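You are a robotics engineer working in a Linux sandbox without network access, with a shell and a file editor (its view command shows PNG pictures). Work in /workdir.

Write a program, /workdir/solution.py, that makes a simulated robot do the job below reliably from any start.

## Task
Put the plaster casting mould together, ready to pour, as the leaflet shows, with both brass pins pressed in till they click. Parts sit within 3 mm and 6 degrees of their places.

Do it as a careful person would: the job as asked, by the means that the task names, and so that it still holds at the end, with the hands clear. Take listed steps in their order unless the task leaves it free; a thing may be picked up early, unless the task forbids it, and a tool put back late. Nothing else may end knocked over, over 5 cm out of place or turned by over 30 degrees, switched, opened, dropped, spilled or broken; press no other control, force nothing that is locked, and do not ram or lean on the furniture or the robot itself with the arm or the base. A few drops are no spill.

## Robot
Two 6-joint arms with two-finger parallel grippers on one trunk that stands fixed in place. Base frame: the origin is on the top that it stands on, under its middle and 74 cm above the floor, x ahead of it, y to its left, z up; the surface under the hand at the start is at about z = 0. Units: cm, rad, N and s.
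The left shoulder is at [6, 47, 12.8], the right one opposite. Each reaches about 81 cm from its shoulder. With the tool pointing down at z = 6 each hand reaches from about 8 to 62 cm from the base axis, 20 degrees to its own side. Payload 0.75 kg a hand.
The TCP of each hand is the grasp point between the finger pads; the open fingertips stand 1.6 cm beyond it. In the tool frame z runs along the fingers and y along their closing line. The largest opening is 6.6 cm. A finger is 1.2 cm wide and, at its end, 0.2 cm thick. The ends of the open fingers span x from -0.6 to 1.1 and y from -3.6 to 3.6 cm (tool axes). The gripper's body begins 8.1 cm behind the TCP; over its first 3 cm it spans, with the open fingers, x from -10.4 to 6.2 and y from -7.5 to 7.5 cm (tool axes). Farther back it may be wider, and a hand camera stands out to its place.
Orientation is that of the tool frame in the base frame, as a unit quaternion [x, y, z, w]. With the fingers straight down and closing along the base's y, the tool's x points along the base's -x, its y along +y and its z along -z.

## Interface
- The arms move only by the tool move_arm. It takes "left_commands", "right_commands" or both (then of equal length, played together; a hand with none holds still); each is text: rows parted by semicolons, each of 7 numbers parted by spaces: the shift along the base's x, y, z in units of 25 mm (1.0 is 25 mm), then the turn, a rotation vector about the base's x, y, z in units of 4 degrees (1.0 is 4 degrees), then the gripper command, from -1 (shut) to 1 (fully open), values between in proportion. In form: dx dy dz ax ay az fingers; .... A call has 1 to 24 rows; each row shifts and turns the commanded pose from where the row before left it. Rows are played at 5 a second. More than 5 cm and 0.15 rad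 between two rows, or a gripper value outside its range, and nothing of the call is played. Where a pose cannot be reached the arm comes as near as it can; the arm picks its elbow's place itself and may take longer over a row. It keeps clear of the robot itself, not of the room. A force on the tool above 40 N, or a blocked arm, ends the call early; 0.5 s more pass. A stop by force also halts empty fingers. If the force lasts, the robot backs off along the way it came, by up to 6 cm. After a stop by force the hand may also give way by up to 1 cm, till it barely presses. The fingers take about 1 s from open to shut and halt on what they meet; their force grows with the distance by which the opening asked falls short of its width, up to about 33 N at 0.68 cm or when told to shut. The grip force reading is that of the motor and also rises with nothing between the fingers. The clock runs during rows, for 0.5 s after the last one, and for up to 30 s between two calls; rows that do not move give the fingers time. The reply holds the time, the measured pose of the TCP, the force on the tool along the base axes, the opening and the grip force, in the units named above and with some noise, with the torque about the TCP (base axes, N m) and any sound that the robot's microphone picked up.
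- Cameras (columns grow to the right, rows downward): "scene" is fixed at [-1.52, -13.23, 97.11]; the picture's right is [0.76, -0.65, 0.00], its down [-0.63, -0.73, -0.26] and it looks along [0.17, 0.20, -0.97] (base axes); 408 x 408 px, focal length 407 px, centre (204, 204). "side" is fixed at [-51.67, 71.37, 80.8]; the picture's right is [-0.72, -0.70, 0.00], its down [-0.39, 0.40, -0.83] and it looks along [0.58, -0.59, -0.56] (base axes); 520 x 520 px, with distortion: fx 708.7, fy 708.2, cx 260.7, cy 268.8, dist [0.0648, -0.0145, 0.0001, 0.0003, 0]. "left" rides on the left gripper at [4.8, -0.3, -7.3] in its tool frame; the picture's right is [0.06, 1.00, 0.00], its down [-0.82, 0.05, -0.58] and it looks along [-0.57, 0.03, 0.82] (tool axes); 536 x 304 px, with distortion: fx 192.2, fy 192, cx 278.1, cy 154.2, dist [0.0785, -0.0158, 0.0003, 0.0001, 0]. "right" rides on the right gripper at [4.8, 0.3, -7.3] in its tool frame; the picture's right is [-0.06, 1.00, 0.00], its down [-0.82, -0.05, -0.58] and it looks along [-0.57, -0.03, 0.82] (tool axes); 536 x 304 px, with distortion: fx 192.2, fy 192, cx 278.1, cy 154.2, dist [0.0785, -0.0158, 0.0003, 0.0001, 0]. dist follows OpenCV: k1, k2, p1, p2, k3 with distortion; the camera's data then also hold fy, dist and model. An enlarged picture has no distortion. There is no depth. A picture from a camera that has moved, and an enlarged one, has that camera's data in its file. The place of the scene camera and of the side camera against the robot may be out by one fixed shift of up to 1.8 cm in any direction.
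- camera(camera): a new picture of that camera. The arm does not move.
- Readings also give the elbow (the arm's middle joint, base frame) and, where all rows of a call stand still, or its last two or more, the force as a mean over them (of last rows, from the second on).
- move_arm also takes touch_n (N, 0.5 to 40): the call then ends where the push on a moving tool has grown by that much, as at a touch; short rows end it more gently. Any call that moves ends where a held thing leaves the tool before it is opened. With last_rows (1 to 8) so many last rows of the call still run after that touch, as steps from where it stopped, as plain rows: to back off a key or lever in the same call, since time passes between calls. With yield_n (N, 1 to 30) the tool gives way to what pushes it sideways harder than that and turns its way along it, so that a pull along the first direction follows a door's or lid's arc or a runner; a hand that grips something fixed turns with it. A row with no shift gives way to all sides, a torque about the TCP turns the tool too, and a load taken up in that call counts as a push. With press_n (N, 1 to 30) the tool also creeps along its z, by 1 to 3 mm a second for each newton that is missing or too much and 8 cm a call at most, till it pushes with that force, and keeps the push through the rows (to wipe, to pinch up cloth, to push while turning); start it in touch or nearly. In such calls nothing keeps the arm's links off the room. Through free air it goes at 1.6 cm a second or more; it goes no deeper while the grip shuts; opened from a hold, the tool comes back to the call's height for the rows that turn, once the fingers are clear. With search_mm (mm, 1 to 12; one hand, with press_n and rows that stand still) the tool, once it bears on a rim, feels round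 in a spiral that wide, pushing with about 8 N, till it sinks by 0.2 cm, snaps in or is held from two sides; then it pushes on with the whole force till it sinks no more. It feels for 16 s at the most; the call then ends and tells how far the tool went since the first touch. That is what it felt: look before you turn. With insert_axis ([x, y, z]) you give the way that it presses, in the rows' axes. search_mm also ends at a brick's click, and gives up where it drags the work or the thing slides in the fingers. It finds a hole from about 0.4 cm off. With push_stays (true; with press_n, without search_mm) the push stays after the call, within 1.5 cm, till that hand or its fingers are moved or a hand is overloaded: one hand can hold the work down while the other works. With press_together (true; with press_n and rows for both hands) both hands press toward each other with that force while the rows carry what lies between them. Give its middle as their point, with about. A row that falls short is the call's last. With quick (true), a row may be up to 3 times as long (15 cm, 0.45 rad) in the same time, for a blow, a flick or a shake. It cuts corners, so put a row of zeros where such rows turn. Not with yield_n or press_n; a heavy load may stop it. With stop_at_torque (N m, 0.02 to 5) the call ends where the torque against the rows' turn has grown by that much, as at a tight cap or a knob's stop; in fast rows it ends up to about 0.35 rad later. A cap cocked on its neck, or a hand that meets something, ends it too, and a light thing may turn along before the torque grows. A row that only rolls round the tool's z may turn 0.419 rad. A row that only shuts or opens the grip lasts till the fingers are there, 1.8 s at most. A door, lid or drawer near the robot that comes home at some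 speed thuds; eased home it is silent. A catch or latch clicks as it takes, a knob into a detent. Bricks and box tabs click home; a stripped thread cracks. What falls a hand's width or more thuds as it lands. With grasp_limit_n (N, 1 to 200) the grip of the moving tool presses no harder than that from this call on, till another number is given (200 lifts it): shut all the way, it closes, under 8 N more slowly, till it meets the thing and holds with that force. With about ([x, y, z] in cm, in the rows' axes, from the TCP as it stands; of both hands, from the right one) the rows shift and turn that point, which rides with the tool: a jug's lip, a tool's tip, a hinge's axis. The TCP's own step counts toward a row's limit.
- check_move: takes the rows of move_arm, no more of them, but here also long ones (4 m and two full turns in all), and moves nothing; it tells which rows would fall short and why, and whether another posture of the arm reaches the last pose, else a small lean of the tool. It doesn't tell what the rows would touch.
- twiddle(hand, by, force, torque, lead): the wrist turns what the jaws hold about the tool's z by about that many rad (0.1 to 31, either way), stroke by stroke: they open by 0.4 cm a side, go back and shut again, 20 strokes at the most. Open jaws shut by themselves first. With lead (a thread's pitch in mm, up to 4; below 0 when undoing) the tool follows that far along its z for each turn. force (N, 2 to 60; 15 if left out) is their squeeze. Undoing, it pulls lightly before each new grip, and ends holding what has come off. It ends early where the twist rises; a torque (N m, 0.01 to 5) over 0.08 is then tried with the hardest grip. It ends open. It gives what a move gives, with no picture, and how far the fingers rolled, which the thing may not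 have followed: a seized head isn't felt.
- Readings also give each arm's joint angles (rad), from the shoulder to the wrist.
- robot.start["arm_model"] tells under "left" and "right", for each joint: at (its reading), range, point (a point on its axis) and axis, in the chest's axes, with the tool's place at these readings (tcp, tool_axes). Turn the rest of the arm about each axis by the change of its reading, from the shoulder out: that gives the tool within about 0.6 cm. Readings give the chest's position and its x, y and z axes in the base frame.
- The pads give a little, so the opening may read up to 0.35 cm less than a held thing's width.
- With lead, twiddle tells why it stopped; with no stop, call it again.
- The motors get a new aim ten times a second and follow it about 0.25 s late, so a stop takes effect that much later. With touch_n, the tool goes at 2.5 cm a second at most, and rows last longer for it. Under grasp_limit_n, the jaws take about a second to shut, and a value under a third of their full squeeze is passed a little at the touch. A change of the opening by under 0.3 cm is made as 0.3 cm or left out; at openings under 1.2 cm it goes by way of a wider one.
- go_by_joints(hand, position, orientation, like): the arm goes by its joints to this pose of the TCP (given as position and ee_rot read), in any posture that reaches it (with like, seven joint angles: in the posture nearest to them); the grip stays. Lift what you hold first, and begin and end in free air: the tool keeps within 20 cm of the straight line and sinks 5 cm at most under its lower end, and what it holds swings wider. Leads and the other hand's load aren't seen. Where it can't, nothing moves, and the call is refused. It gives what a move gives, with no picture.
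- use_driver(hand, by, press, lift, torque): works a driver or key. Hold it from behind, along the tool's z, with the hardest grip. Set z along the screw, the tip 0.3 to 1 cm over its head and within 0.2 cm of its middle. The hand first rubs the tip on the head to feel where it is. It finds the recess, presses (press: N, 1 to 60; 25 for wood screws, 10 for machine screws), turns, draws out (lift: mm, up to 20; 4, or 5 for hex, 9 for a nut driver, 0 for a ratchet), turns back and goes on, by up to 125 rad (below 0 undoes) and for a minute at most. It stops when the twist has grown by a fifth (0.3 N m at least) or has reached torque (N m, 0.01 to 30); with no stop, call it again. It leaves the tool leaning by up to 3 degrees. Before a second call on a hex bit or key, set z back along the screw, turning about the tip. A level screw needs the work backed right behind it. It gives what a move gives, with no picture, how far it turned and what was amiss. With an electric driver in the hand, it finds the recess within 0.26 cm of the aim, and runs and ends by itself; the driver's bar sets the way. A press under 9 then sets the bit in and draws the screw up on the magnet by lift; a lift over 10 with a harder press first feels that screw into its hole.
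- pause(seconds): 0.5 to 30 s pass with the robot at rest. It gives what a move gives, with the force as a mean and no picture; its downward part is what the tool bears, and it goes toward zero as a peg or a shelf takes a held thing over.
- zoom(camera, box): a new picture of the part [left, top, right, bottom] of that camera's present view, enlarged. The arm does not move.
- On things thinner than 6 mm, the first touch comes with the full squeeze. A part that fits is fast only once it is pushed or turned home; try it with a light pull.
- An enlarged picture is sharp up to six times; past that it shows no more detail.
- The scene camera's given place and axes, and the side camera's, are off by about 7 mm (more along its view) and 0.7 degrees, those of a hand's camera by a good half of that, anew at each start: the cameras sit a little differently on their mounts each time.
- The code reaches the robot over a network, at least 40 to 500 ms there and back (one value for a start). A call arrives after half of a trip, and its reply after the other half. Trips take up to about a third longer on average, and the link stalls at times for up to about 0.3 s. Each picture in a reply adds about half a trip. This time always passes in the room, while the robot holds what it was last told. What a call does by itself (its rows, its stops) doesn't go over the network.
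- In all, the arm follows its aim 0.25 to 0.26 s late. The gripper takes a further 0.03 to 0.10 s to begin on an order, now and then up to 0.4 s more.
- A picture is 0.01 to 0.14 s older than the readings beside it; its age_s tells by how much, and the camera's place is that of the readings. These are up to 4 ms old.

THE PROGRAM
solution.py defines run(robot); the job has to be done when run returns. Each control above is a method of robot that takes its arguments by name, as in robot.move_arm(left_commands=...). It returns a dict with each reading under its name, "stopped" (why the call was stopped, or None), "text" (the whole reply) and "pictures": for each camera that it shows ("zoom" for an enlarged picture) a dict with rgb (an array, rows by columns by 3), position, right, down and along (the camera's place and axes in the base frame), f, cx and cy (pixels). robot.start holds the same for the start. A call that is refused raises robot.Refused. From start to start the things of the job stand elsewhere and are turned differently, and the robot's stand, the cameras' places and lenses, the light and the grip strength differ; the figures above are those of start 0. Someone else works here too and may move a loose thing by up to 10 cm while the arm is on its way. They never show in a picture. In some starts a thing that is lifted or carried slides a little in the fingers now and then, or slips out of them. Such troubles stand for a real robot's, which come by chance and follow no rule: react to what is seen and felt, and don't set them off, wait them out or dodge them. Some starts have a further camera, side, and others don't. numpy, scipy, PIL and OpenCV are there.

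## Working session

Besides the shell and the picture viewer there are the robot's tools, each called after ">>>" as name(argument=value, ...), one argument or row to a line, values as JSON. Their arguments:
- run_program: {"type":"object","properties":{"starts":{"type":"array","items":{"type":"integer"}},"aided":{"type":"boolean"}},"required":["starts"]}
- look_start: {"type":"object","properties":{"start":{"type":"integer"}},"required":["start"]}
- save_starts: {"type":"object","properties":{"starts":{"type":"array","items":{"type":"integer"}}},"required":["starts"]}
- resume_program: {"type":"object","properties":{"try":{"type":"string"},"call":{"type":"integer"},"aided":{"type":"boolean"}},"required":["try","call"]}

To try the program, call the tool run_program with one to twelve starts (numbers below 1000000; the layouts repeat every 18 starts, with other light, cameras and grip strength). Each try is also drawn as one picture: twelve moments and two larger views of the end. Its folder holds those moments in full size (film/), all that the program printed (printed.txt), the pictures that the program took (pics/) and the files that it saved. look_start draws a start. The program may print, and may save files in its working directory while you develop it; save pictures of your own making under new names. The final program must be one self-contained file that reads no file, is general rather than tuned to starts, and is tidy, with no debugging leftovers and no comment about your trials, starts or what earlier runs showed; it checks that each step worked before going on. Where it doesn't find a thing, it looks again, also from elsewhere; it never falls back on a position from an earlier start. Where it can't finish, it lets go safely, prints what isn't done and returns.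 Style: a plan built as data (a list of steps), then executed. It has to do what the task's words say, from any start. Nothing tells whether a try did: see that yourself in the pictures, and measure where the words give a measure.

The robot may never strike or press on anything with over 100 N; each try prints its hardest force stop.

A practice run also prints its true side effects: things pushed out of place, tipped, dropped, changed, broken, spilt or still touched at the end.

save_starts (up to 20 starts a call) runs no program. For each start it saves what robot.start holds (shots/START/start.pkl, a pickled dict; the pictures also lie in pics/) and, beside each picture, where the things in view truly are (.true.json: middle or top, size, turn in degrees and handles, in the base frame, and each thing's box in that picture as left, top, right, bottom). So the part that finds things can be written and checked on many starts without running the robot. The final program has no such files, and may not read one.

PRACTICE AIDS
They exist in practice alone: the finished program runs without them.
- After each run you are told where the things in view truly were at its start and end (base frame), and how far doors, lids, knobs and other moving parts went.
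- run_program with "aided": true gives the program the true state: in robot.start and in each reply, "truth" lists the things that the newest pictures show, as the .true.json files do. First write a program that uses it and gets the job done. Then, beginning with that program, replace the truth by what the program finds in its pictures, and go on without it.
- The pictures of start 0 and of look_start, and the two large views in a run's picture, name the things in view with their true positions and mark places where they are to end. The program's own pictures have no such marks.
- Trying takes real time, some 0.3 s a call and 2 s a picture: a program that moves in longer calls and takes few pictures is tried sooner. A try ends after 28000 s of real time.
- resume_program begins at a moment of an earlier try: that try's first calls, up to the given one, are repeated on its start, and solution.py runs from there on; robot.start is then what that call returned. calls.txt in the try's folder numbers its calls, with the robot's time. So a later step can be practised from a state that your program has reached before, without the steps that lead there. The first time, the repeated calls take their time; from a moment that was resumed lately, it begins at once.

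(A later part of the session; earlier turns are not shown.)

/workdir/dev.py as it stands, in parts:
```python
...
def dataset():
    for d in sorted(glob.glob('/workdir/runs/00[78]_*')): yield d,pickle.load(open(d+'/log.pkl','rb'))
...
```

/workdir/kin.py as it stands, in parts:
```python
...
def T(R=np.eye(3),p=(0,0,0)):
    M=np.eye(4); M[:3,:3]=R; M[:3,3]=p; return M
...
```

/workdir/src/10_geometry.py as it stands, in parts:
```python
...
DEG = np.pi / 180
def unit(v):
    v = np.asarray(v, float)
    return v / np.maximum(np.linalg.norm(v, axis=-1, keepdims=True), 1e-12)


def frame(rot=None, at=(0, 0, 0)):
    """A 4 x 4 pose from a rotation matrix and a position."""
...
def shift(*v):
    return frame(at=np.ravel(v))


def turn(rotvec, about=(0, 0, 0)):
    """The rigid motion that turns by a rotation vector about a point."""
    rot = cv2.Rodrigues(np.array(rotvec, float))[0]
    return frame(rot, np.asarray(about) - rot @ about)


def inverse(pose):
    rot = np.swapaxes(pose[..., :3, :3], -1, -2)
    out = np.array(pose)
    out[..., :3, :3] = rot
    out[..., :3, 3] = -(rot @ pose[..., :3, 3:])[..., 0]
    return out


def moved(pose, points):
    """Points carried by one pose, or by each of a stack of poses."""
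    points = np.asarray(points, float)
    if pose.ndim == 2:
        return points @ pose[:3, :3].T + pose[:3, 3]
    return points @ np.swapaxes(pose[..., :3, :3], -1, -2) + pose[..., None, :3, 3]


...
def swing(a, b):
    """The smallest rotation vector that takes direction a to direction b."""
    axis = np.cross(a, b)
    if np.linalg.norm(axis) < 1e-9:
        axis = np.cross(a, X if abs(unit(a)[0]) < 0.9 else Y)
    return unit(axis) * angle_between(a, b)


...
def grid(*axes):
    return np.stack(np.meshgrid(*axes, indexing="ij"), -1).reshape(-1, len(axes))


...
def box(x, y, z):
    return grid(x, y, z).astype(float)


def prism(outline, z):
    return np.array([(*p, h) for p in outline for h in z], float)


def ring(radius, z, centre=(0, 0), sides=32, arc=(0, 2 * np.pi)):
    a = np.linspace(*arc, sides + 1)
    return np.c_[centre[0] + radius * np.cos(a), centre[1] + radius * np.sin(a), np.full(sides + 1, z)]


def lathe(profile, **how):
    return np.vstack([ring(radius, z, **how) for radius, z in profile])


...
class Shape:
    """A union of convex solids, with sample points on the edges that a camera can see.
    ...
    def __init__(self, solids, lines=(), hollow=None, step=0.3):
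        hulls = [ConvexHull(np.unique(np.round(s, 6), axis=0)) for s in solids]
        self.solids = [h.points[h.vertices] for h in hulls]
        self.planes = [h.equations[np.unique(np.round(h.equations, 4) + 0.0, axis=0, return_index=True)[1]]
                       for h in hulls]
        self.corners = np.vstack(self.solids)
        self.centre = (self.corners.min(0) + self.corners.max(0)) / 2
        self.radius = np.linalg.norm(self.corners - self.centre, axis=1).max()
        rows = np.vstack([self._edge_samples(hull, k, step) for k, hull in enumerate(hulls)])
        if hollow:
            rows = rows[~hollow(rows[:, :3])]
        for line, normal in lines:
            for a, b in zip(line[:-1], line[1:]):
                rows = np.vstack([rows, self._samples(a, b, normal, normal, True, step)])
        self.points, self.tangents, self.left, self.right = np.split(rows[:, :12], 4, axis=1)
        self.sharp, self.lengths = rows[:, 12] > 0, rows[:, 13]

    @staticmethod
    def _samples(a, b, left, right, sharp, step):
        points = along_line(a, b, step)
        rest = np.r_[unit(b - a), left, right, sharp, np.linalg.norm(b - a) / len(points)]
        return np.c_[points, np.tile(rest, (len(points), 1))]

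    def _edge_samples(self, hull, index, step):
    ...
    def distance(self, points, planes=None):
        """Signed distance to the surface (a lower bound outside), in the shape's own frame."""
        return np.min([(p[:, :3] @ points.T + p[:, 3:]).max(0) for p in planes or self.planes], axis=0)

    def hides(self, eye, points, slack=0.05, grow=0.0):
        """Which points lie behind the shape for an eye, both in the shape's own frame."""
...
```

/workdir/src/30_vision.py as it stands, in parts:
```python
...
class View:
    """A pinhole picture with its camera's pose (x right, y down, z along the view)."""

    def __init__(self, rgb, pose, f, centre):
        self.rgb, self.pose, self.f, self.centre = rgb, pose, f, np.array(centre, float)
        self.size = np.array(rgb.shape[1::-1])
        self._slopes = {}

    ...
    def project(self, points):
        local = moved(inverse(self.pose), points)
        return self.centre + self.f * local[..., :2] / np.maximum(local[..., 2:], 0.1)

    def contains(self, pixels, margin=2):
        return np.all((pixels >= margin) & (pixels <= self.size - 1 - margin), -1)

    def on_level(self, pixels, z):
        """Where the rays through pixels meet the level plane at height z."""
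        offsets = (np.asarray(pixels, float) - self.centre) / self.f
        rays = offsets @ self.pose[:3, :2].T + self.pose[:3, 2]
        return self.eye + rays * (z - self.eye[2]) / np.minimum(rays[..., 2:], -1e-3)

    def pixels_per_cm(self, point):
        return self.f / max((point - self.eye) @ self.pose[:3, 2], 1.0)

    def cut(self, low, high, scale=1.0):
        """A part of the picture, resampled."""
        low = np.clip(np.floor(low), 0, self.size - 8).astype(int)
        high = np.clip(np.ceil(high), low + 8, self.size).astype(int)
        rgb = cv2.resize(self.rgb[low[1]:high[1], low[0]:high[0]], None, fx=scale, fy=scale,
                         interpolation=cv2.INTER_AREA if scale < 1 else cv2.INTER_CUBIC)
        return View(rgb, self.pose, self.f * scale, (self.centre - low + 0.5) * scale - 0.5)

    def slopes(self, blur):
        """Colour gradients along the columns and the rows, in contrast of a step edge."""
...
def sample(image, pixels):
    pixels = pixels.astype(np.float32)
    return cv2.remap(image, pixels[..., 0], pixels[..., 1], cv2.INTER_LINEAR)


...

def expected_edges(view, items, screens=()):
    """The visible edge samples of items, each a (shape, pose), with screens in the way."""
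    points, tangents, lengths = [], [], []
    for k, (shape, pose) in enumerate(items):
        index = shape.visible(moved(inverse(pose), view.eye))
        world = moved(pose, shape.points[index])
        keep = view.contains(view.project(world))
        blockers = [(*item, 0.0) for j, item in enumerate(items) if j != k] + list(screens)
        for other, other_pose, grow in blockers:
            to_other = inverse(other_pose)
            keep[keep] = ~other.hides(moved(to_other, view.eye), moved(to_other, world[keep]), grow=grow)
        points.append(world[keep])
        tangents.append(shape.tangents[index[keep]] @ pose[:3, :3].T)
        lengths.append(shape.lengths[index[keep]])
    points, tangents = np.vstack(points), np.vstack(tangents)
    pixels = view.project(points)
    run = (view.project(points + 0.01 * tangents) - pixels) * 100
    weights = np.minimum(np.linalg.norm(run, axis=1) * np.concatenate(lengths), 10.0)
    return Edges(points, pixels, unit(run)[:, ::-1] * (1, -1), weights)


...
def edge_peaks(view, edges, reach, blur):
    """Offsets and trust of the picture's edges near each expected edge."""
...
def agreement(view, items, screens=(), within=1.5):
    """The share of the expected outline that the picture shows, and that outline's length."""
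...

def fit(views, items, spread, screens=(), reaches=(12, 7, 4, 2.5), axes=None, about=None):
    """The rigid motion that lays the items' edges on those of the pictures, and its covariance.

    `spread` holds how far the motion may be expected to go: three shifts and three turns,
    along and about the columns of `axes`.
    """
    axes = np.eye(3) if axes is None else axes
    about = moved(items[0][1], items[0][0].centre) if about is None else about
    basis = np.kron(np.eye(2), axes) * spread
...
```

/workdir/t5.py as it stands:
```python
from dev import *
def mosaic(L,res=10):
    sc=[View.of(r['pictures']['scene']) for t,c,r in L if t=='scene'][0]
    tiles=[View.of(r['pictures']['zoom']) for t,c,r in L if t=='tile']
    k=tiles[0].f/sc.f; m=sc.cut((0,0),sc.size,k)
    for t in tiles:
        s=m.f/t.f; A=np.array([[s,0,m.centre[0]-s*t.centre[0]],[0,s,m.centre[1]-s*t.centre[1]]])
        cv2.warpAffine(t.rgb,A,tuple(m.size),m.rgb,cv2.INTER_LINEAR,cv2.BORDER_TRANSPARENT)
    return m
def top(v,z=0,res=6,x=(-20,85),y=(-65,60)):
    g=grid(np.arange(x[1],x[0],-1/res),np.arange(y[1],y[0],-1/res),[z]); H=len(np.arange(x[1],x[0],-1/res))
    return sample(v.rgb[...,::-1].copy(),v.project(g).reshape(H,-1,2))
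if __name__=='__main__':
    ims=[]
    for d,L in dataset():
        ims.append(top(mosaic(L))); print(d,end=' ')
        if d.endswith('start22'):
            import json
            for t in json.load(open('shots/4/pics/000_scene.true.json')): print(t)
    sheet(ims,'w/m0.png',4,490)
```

```bash
cd /workdir
python3 - <<'E'
s=open('src/10_geometry.py').read()
s=s.replace('''        self.sharp, self.lengths = rows[:, 12] > 0, rows[:, 13]
''','''        self.sharp, self.lengths = rows[:, 12] > 0, rows[:, 13]
        dice = np.random.default_rng(0)
        shares = np.array([h.volume for h in hulls]) / sum(h.volume for h in hulls)
        self.inner = np.vstack([dice.dirichlet(np.full(len(s), 3 / len(s)), int(60 * share) + 1) @ s
                                for s, share in zip(self.solids, shares)])
        cloud = dice.uniform(self.corners.min(0) - 1, self.corners.max(0) + 1, (4000, 3))
        self.outer = cloud[np.abs(self.distance(cloud) - 0.5) < 0.2][:200]
''')
open('src/10_geometry.py','w').write(s)
E
cat > src/20_parts.py <<'E'


# ------------------------------------------------------------------ the gripper

TIP = np.array([0.33, 0.0, 1.6])
WIDEST = 6.6
BLADE = np.vstack([box((-0.17, 0.83), (0, 0.1), (1.6,)), box((-1.84, 1.91), (0.43, 2.19), (-3.5,))])
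KNUCKLE = np.vstack([BLADE[4:], box((-2.9, 3.0), (0.5, 2.65), (-4.5, -5.6)), box((-2.2, 2.2), (0.5, 2.6), (-7,))])
SIDES = (1, -1)
FINGERS = [Shape([BLADE * (1, side, 1), KNUCKLE * (1, side, 1)]) for side in SIDES]
BLADES = [Shape([BLADE * (1, side, 1)], step=0.2,
                hollow=lambda p: (p[:, 2] < -2.6) | ((p[:, 0] > 0.9) & (np.abs(p[:, 1]) < 0.4))) for side in SIDES]
PALM = Shape([box((-2.4, 2.4), (-7.5, 7.5), (-9.8, -7)), box((-3.5, 2.5), (-3.3, 3.3), (-23, -9.8)),
              box((-11.7, -3.5), (-2.6, 2.6), (-13.8, -9.2)), box((2.4, 6.3), (-1.3, 1.3), (-9, -7))], step=3)
LINK = Shape([box((-3, 3), (-3.8, 3.8), (-3, 32))], step=3)


def finger_points():
    """Points over the skin of one finger, at an opening of zero."""
    rows = []
    for z in (1.6, 0.9, 0.1, -0.9, -2.1, -3.5):
        low_in, low_out, high_in, high_out = BLADE[:4] + (BLADE[4:] - BLADE[:4]) * (1.6 - z) / 5.1
        rows += [low_in, low_out, high_in, high_out, (low_out + high_out) / 2, (low_in + high_in) / 2]
    return np.vstack([rows, grid((-2.9, 0, 3.0), (0.5, 2.65), (-5,))])


FINGER_POINTS = finger_points()
PALM_BALLS = np.array([(x, y, -8.4, 1.6) for x in (-1.1, 1.1) for y in (-6.2, -3.1, 0, 3.1, 6.2)] + [
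    (5.1, 0, -8, 1.4), (-9.2, -0.8, -11.4, 2.6), (-9.2, 0.8, -11.4, 2.6), (-5.3, 0, -12, 2.4),
    (0, 0, -12, 3.2), (0, 0, -16, 3.4), (0, 0, -20, 4.2)])


# ------------------------------------------------------------------ the things of the job

@dataclass
class Grasp:
    """The tool's pose in the part's frame, the width between the pads, and how much worse than the best it is."""
    pose: np.ndarray
    width: float
    cost: float

    @property
    def opening(self):
        return min(self.width + 1.2, WIDEST)


@dataclass(eq=False)
class Kind:
    name: str
    shape: Shape
    tint: tuple                 # ranges of log(red / green) and log(green / blue), against the foot's white
    tint_weight: float
    detail: float               # pixels to the centimetre that a search needs
    rests: list                 # the ways it lies: its own direction that points down, and the headings that differ
    twins: tuple = (np.eye(4),)
    is_round: bool = False
    grasps: list = field(default_factory=list)
    squeeze: float = 200


def pinches(spot, closing, width, leans, depth, cost=0.0, ahead=-Z):
    """Grasps that shut on a spot, the fingers pointing along `ahead` turned about the closing line."""
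    grasps = []
    for lean, side in itertools.product(leans, SIDES):
        along = turn(closing * lean * DEG)[:3, :3] @ ahead
        rot = np.c_[np.cross(side * closing, along), side * closing, along]
        beyond = depth(lean * DEG) if callable(depth) else depth
        grasps.append(Grasp(frame(rot, spot + beyond * along - rot @ TIP), width, cost + (lean / 90) ** 2))
    return grasps


def pin_depth(lean):
    """How far the fingertips can pass the axis of a lying pin and stay clear of the table."""
    return (0.48 - 0.5 * np.cos(lean)) / max(np.sin(lean), 0.2) if lean > 0.3 else 0.2


def half_shape():
    cavity = np.array([(1.8, 0), (2.5, 1.6), (2.6, 3.0), (2.0, 4.8), (1.1, 6.2), (1.1, 10.2)])
    arc = dict(sides=16, arc=(-np.pi / 2, np.pi / 2))
    body = prism([(0, -4), (2.6, -4), (4, -2.6), (4, 2.6), (2.6, 4), (0, 4)], (0, 6.2))
    neck = box((0, 2.6), (-2.6, 2.6), (6.2, 9.55))
    spigot = lathe([(1.7, 9.55), (1.7, 10.2)], **arc)
    lug = box((4, 7), (-1.6, 1.6), (0, 1.6))
    flange = np.vstack([box((0, 1.1), (4, 6.15), (0, 4.6)), box((0, 0.9), (4, 6.15), (5,))])
    lines = [(np.insert(cavity * (side, 1), 0, 0, axis=1), -X) for side in SIDES]
    lines += [(ring(1.1, 10.2, **arc), Z), (ring(0.7, 1.6, (PIN_SPACING, 0), sides=16), Z)]
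    return Shape([body, neck, spigot, lug, flange, flange * (1, -1, 1)], lines, step=0.35,
                 hollow=lambda p: np.hypot(p[:, 0], p[:, 1]) < np.interp(p[:, 2], *cavity.T[::-1]) - 0.01)


PIN_SPACING, FOOT_TOP, BOARD_TOP = 5.4, 2.8, 1.2
HALF_TURN = turn(Z * np.pi)
ALL_ROUND, HALF_ROUND, NO_HEADING = 2 * np.pi, np.pi, 0.0
PLASTER = ((-0.04, 0.05), (-0.05, 0.13))

FOOT = Kind("foot", Shape([box((-7.8, 7.8), (-6.6, 6.6), (0, FOOT_TOP))],
                          [(ring(0.64, FOOT_TOP, (side * PIN_SPACING, 0), sides=16), Z) for side in SIDES]
                          + [(ring(1.72, FOOT_TOP), Z)], step=0.4),
            PLASTER, 0.0, 3.0, [(-Z, HALF_ROUND)])

BOARD = Kind("board", Shape([box((-34, 34), (-13, 13), (0, BOARD_TOP)), box((-9, 1), (7.9, 11.1), (BOARD_TOP, 2.6)),
                             box((6.3, 10.7), (6.3, 10.7), (BOARD_TOP, 3.8))],
                            [(ring(0.66, 2.6, (x, 9.5), sides=12), Z) for x in (-7, -1)]
                            + [(ring(1.08, 3.8, (8.5, 8.5), sides=12), Z)], step=0.8),
             PLASTER, 0.0, 2.0, [(-Z, ALL_ROUND)])

LEAFLET = Kind("leaflet", Shape([[(x, y, z) for x in (-20.8, 20.8)
                                  for y, z in ((-9.65, 0.45), (-9.35, 0.25), (5.4, 26.25), (5.7, 26.05))]], step=1.2),
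               ((-0.03, 0.04), (-0.05, 0.04)), 1.0, 1.2, [(-Z, ALL_ROUND)])

PIN = Kind("pin", Shape([lathe([(0.45, 0), (0.6, 0.15), (0.6, 3.85), (0.45, 4)], sides=24)], step=0.15),
           ((0.03, 0.3), (0.42, 1.5)), 1.0, 8.0, [(X, HALF_ROUND), (-Z, NO_HEADING)],
           twins=(np.eye(4), turn(Y * np.pi, 2 * Z)), is_round=True,
           grasps=pinches(2.9 * Z, Y, 1.2, (0, 20, 30, 38, 45, 52, 60, 70), pin_depth)
           + pinches(2.9 * Z, Y, 1.2, (90,), pin_depth, 2.0) + pinches(2 * Z, Y, 1.2, (60, 90), pin_depth, 2.0))

HALF = Kind("half", half_shape(), PLASTER, 0.4, 4.0,
            [(-Z, ALL_ROUND), (-X, ALL_ROUND), ((0.87, 0, 0.48), ALL_ROUND), ((0.6, 0.78, 0.15), ALL_ROUND),
             ((0.6, -0.78, 0.15), ALL_ROUND)],
            grasps=pinches(np.array([1.3, 0, 7.7]), Y, 5.2, range(-60, 61, 10), 0.7)
            + [grasp for side in SIDES for grasp in pinches(np.array([0.55, side * 5.1, 3.8]), X, 1.1,
                                                            side * np.array([-75, -60, -45, -30]), 0.4, 4.0)])

CLAMP = Kind("clamp", Shape([box((-1.55, 1.55), (-0.9, 0.9), (3.25, 4))]
                            + [box((side * 1.55, side * 1.2), (-0.9, 0.9), (0, 3.25)) for side in SIDES], step=0.2),
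             ((-0.55, -0.12), (-0.8, -0.18)), 1.0, 7.0,
             [(-Z, HALF_ROUND), (X, ALL_ROUND), (Y, ALL_ROUND), (Z, HALF_ROUND)], twins=(np.eye(4), HALF_TURN),
             grasps=pinches(3.1 * Z, X, 3.1, (0, 15, 23, 30, 45, 60, 75, 90, -23, -45), 0.4)
             + pinches(3.4 * Z, X, 3.1, (0, 20, 25, 30, 35), 0.15, 0.7)
             + pinches(3.6 * Z, Y, 1.8, (0, 15, 30, 45, 60, 75, 90), 0.6, 0.5)
             + pinches(2 * Z, X, 3.1, (120, 135), 0.4, 2.0))

COLLAR = Kind("collar", Shape([lathe([(2.7, 0), (2.7, 3.2)])], [(ring(1.1, 3.2), Z)]),
              ((0.0, 0.08), (0.03, 0.15)), 0.2, 5.0, [(-Z, NO_HEADING), (X, HALF_ROUND)], is_round=True,
              grasps=pinches(1.7 * Z, Y, 5.4, (0, 15, 30, 45, 60), 0.7))

FUNNEL = Kind("funnel", Shape([lathe([(0.9, 0), (0.9, 1.8)], sides=24), lathe([(1.4, 1.8), (2.72, 3.4), (2.75, 4.75)])],
                              step=0.2),
              ((0.55, 3.0), (-0.3, 0.5)), 1.0, 5.0,
              [(-Z, NO_HEADING), ((0.88, 0, -0.47), ALL_ROUND), (X, ALL_ROUND), (Z, NO_HEADING)], is_round=True,
              grasps=pinches(4.0 * Z, Y, 5.45, range(-60, 61, 15), 0.6))
E
python3 - <<'E'
s=open('/workdir/src/30_vision.py').read()
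s=s[:s.index('def fit(')]
s=s.replace('''    def __init__(self, rgb, pose, f, centre):
        self.rgb, self.pose, self.f, self.centre = rgb, pose, f, np.array(centre, float)
''','''    def __init__(self, rgb, pose, f, centre, white=None):
        self.rgb, self.pose, self.f, self.centre, self.white = rgb, pose, f, np.array(centre, float), white
''')
s=s.replace("return View(rgb, self.pose, self.f * scale, (self.centre - low + 0.5) * scale - 0.5)\n",'''return View(rgb, self.pose, self.f * scale, (self.centre - low + 0.5) * scale - 0.5, self.white)

    def patch(self, point, reach, detail):
        """The picture round a point, `detail` pixels to the centimetre, and its share that lies in this picture."""
        scale, half = detail / self.pixels_per_cm(point), int(reach * detail)
        source = self.cut(self.project(point) - half / scale, self.project(point) + half / scale, scale)
        corner = np.round(source.project(point)) - half
        slid = np.c_[np.eye(2), -corner]
        rgb = cv2.warpAffine(source.rgb, slid, (2 * half, 2 * half), borderMode=cv2.BORDER_REPLICATE)
        inside = cv2.warpAffine(np.ones(source.rgb.shape[:2], np.float32), slid, (2 * half, 2 * half))
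        return View(rgb, self.pose, source.f, source.centre - corner, self.white), inside

    def paste(self, other):
        """Lay another picture from the same camera into this one."""
        scale = self.f / other.f
        cv2.warpAffine(other.rgb, np.c_[scale * np.eye(2), self.centre - scale * other.centre], tuple(self.size),
                       self.rgb, cv2.INTER_LINEAR, cv2.BORDER_TRANSPARENT)

    def likeness(self, tint):
        """For each pixel, how well its colour lies in a range of tints."""
        if tint not in self._maps:
            logs = np.log((cv2.GaussianBlur(self.rgb.astype(np.float32), (0, 0), 0.8) + 3) / (self.white + 3))
            excess = 0
            for value, (low, high) in zip((logs[..., 0] - logs[..., 1], logs[..., 1] - logs[..., 2]), tint):
                excess += ((value - np.clip(value, low, high)) / min(0.25 * (high - low), 0.08)) ** 2
            self._maps[tint] = np.exp(-excess).astype(np.float32)
        return self._maps[tint]
''')
s=s.replace('_slopes','_maps')
s=s.replace('''def expected_edges(view, items, screens=()):''','''def in_sight(view, points, screens):
    """Which points the picture shows, past screens that are each a (shape, pose, margin)."""
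    keep = view.contains(view.project(points)) & ((points - view.eye) @ view.pose[:3, 2] > 1)
    for shape, pose, margin in screens:
        if not keep.any():
            break
        to_screen = inverse(pose)
        eye, local = moved(to_screen, view.eye), moved(to_screen, points[keep])
        if np.linalg.norm(np.cross(unit(local - eye), shape.centre - eye), axis=1).min() < shape.radius + margin:
            keep[keep] = ~shape.hides(eye, local, grow=margin)
    return keep


def expected_edges(view, items, screens=()):''')
a=s.index("        keep = view.contains(view.project(world))"); b=s.index("        points.append(world[keep])")
s=s[:a]+"        keep = in_sight(view, world, [(*item, 0.0) for j, item in enumerate(items) if j != k] + list(screens))\n"+s[b:]
s+='''def tint_spots(view, shape, pose, screens=()):
    """Pixels on a posed shape, and pixels close round it."""
    eye = moved(inverse(pose), view.eye)
    round_it = shape.outer[~shape.hides(eye, eye + 3 * (shape.outer - eye), grow=0.25)]
    spots = (moved(pose, local) for local in (shape.inner, round_it))
    return [view.project(points[in_sight(view, points, screens)]) for points in spots]


def quality(view, kind, pose, screens=()):
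    """How well the picture shows a thing at a pose, by edges and colour, and the share of it that is in sight."""
    within = np.clip(0.1 * view.pixels_per_cm(moved(pose, kind.shape.centre)), 1.0, 2.0)
    edge_score, length = agreement(view, [(kind.shape, pose)], screens, within)
    on, beside = tint_spots(view, kind.shape, pose, screens)
    seen = len(on) / len(kind.shape.inner)
    if length < 15 or not len(on):
        return 0.0, 0.0
    if view.white is None or not kind.tint_weight or not len(beside):
        return edge_score, seen
    fill, spill = (sample(view.likeness(kind.tint), spots[None]).mean() for spots in (on, beside))
    return (edge_score + kind.tint_weight * (fill - SPILL * spill)) / (1 + kind.tint_weight), seen


def twisted(twist, about):
    """The rigid motion of a shift and a turn about a point."""
    return shift(twist[:3]) @ turn(twist[3:], about)


def pixel_slopes(view, edges, about):
    """How far each edge sample moves along its normal for each part of a twist about a point."""
    local = moved(inverse(view.pose), edges.points)
    lean = np.sum(edges.normals * local[:, :2], 1) / local[:, 2]
    pull = np.c_[edges.normals, -lean] @ view.pose[:3, :3].T * (view.f / local[:, 2:])
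    return np.c_[pull, np.cross(edges.points - about, pull)]


def fit(views, items, doubt, about, screens=(), start=np.zeros(6), reach=10):
    """The twist about a point that lays the items' edges on those of the pictures, and its covariance.

    `doubt` is the covariance of the twist beforehand, and edges are sought within `reach` pixels of `start`.
    """
    basis = np.linalg.cholesky(doubt)
    state, normal = np.linalg.solve(basis, start), np.eye(6)
    for reach in [r for r in (12, 8, 5) if r <= reach] + [3.5, 2.5]:
        blur = 1.0 if reach < 6 else 1.5 if reach < 10 else 2.2
        motion = twisted(basis @ state, about)
        posed = [(shape, motion @ pose) for shape, pose in items]
        terms = [(pixel_slopes(view, edges, moved(motion, about)) @ basis, edges.weights / 12,
                  *edge_peaks(view, edges, reach + blur, blur))
                 for view in views for edges in [expected_edges(view, posed, screens)] if len(edges.points) > 3]
        if not terms:
            break
        slope, weights, found, trust = (np.concatenate(t) for t in zip(*terms))
        step = np.zeros(6)
        for width in reach * np.array([0.7, 0.55, 0.42, 0.33, 0.26, 0.26]):
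            near = trust * np.exp(-0.5 * ((found - (slope @ step)[:, None]) / width) ** 2)
            total = near.sum(1)
            target = np.sum(near * found, 1) / (total + 1e-9)
            weighted = slope.T * (weights * total / (total + 0.3) / max(0.5 * width, 0.5) ** 2)
            normal = weighted @ slope + np.eye(6)
            step = np.linalg.solve(normal, weighted @ target - state)
        state += step
    return basis @ state, basis @ np.linalg.inv(normal) @ basis.T


def spread(shifts, turns):
    """The covariance of a twist whose parts are independent."""
    return np.diag(np.r_[np.broadcast_to(shifts, 3), np.broadcast_to(turns, 3)] ** 2)


# ------------------------------------------------------------------ searching a picture

HEADINGS = 12
SPILL = 0.7


def heading_maps(view):
    """For each edge direction, how clearly the picture shows such an edge at each pixel."""
    gx, gy = view.slopes(1.0)
    xx, xy, yy = (np.einsum("ijk,ijk->ij", a, b) for a, b in ((gx, gx), (gx, gy), (gy, gy)))
    strength = np.hypot(xx - yy, 2 * xy) + 1e-9
    cos, sin, strength = (xx - yy) / strength, 2 * xy / strength, strength / (strength + 0.1 ** 2)
    angles = np.arange(HEADINGS, dtype=np.float32)[:, None, None] * np.float32(2 * np.pi / HEADINGS)
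    return strength * (np.maximum(cos * np.cos(angles) + sin * np.sin(angles), 0) ** 2 - 0.25) / np.float32(0.75)


def slide(maps, layers, pixels, reach):
    """The mean of the maps' layers over some pixels, for each shift of up to `reach` pixels."""
    windows = np.lib.stride_tricks.sliding_window_view(maps, (2 * reach + 1,) * 2, axis=(1, 2))
    col, row = np.clip(np.round(pixels).astype(int) - reach, 0, np.array(windows.shape[2:0:-1]) - 1).T
    return windows[layers, row, col].mean(0)


def slide_edges(maps, edges, reach, most=90):
    running = np.cumsum(edges.weights)
    pick = np.searchsorted(running, (np.arange(most) + 0.5) / most * running[-1])
    heading = np.round(np.arctan2(*edges.normals[pick].T[::-1]) * HEADINGS / np.pi).astype(int) % HEADINGS
    return slide(maps, heading, edges.pixels[pick], reach)


def resting_poses(kind, rests, step):
    """The poses in which a thing lies on the plane z = 0 with its middle over the origin."""
    for down, headings in rests:
        lying = turn(swing(np.array(down, float), -Z)) @ shift(-kind.shape.centre)
        lying[2, 3] -= moved(lying, kind.shape.corners)[:, 2].min()
        for heading in np.linspace(0, headings, max(1, round(headings / step)), endpoint=False):
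            yield turn(Z * heading) @ lying


def seek(view, kind, spot, reach, rests, places=3, poses=1):
    """Likely poses of a thing that lies within `reach` of a spot, each as a (score, pose)."""
    shape, radius = kind.shape, int(reach * kind.detail)
    patch, inside = view.patch(spot, reach + 2 * shape.radius + 1, kind.detail)
    weight = 0.0 if view.white is None else kind.tint_weight
    tint = (patch.likeness(kind.tint) * inside)[None] if weight else inside[None]
    if tint.sum() < 0.3 * (shape.radius * kind.detail) ** 2:
        return []
    maps = heading_maps(patch) * inside
    tried = [shift(spot) @ pose for pose in resting_poses(kind, rests, 4 / (shape.radius * kind.detail))]
    scores = []
    for pose in tried:
        score = slide_edges(maps, expected_edges(patch, [(shape, pose)]), radius)
        if weight:
            fill, spill = (slide(tint, 0, spots[::1 + len(spots) // 35], radius)
                           for spots in tint_spots(patch, shape, pose))
            score = (score + weight * (fill - SPILL * spill)) / (1 + weight)
        scores.append(score)
    scores, found = np.array(scores), []
    shifts = grid(*[np.arange(-radius, radius + 1)] * 2)[:, ::-1]
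    scores = scores.reshape(len(tried), -1)
    for _ in range(places):
        near = np.linalg.norm(shifts - shifts[scores.max(0).argmax()], axis=1) < 0.8 * shape.radius * kind.detail
        local = np.where(near, scores, -1)
        for k in np.argsort(-local.max(1))[:poses]:
            middle = moved(tried[k], shape.centre)
            there = patch.on_level(patch.project(middle) + shifts[local[k].argmax()], middle[2])
            found.append((local[k].max(), shift(there - middle) @ tried[k]))
        scores[:, near] = -1
    return found


def identify(views, kind, spot, reach, rests, screens):
    """The pose near a spot that the pictures bear out best, with its quality."""
    best = (0.0, None)
    for view in views:
        for _, pose in seek(view, kind, spot, reach, rests, places=1, poses=6):
            about = moved(pose, kind.shape.centre)
            twist, _ = fit(views, [(kind.shape, pose)], spread((0.6, 0.6, 0.7), 0.15), about, screens, reach=8)
            pose = twisted(twist, about) @ pose
            scores, seen = np.array([quality(other, kind, pose, screens) for other in views]).T
            score = scores @ seen / max(seen.sum(), 0.35) - 0.1 * np.linalg.norm(twist[3:5])
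            best = max(best, (score, pose), key=lambda entry: entry[0])
    return best
'''
open('/workdir/src/30_vision.py','w').write(s)
E
cat > t10.py <<'E'
from dev import *
from t5 import mosaic
import json,time
def truth(n): return json.load(open(f'/workdir/shots/{n%18}/pics/000_scene.true.json'))['things']
NAMES={'mould foot':FOOT,'mould ware board':BOARD,'mould leaflet':LEAFLET,'mould half':HALF,'plaster collar':COLLAR,'slip funnel':FUNNEL,'seam clamp':CLAMP,'locating pin':PIN}
if __name__=='__main__':
 for d,L in dataset():
    n=int(d.split('start')[1]); m=mosaic(L); m=View(m.rgb,m.pose,m.f,m.centre); T=truth(n); print(n,end=': ')
    spots=np.array([(x,y,0.6) for x,y in grid(np.arange(5,80,22),np.arange(-44,50,22))]); spots=spots[m.contains(m.project(spots),-100)]
    for name,kind in NAMES.items():
        t0=time.time(); C=sorted([c for s in spots for c in seek(m,kind,s,11.5,kind.rests[:1] if kind in(HALF,COLLAR) else kind.rests)],key=lambda c:-c[0])
        out=[];kept=[]
        for sc,P in C:
            c=moved(P,kind.shape.centre)
            if any(np.linalg.norm(c-k)<kind.shape.radius for k in kept): continue
            kept.append(c); e=min(np.linalg.norm(c[:2]-t['centre'][:2]) for t in T if t['name']==name)
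            out.append(f"{sc*100:.0f}{'*' if e<3.5 else ''}")
            if len(kept)==(2 if kind in(FOOT,BOARD,LEAFLET) else 4): break
        if kind is FOOT: m.white=np.median(sample(m.rgb,m.project(moved(C[0][1],kind.shape.inner))[None])[0],0).astype(np.float32)
        print(kind.name,' '.join(out),f'({time.time()-t0:.0f}s)',end=' | ')
    print()
E
time python3 t10.py
```

```text
25: foot 82* 43 (0s) | board 46* 27 (1s) | leaflet 68* 49 (1s) | half 37 35 33* 33 (2s) | collar 64* 33 32 29 (0s) | funnel 92* 43 37 34 (0s) | clamp 81* 77* 59 59 (5s) | pin 78* 51 48 46 (1s) | 
12: foot 73* 40 (0s) | board 56* 29 (1s) | leaflet 61 46 (1s) | half 40 36 35* 34 (2s) | collar 62* 36 31 29 (0s) | funnel 93* 43 33 27 (1s) | clamp 77* 72* 55 51 (5s) | pin 84* 66* 57 52 (1s) | 
13: foot 74* 44 (0s) | board 49* 24 (2s) | leaflet 53 45 (1s) | half 40* 37* 30 30 (2s) | collar 66* 32 30 27 (0s) | funnel 69* 47 45 34 (1s) | clamp 83* 81* 57 51 (5s) | pin 83* 78* 60* 49 (1s) | 
17: foot 81* 38 (0s) | board 47* 23 (2s) | leaflet 48 47 (1s) | half 43 42 40 40 (2s) | collar 49* 35 27 26 (0s) | funnel 63* 43 38 29 (1s) | clamp 80* 77* 55 52 (7s) | pin 83* 64* 56 56 (1s) | 
18: foot 81* 45 (0s) | board 53* 28 (2s) | leaflet 71 45 (1s) | half 47* 41 39 39* (3s) | collar 54* 28 28 27 (0s) | funnel 73* 41 29 27 (1s) | clamp 74* 72* 54 51 (8s) | pin 82* 79* 56* 48 (0s) | 
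19: foot 77* 38 (0s) | board 43* 25 (2s) | leaflet 59 48 (1s) | half 42 37 34 33* (2s) | collar 73* 46 31 29 (0s) | funnel 91* 43 36 25 (1s) | clamp 77* 67* 52 52 (7s) | pin 73* 65 65* 61 (1s) | 
22: foot 39 37* (0s) | board 59* 23 (2s) | leaflet 54 50 (1s) | half 39 36 34 33 (2s) | collar 51 51* 29 27 (0s) | funnel 92* 42 30 18 (1s) | clamp 79* 76* 58 57 (8s) | pin 76* 75* 51* 50* (1s) | 
24: foot 78* 37 (0s) | board 51 45 (2s) | leaflet 58* 48 (1s) | half 40 36 35 34 (2s) | collar 68* 32 32 29 (0s) | funnel 89* 45 39 32 (1s) | clamp 81* 71* 54 50 (6s) | pin 84* 57 51 51 (2s) | 
27: foot 75* 39 (0s) | board 48* 46 (2s) | leaflet 65* 50 (1s) | half 35 34* 34 33 (2s) | collar 73* 42 32 29 (0s) | funnel 95* 42 41 27 (1s) | clamp 79* 77* 54 51 (6s) | pin 79* 70* 60 54 (1s) | 
28: foot 80* 46 (0s) | board 46* 26 (2s) | leaflet 54 47 (1s) | half 37 35 35 33 (2s) | collar 43* 34 33 32 (0s) | funnel 94* 42 36 29 (1s) | clamp 88* 76* 61 55 (6s) | pin 77* 68* 54 54 (1s) | 
29: foot 80* 52 (0s) | board 56* 28 (2s) | leaflet 54 49 (1s) | half 47* 37 36 35 (2s) | collar 44* 43 32 28 (0s) | funnel 75* 40 39 26 (1s) | clamp 85* 72* 53 53 (6s) | pin 83* 74* 68 60* (1s) | 
34: foot 83* 46 (0s) | board 57* 26 (2s) | leaflet 55 48 (1s) | half 44* 43* 40 35 (2s) | collar 67* 30 29 27 (0s) | funnel 70* 43 42 27 (1s) | clamp 77* 72* 52 49 (6s) | pin 78* 67* 63 52 (1s) | 
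real	2m38.392s
user	2m34.473s
sys	0m3.053s
```

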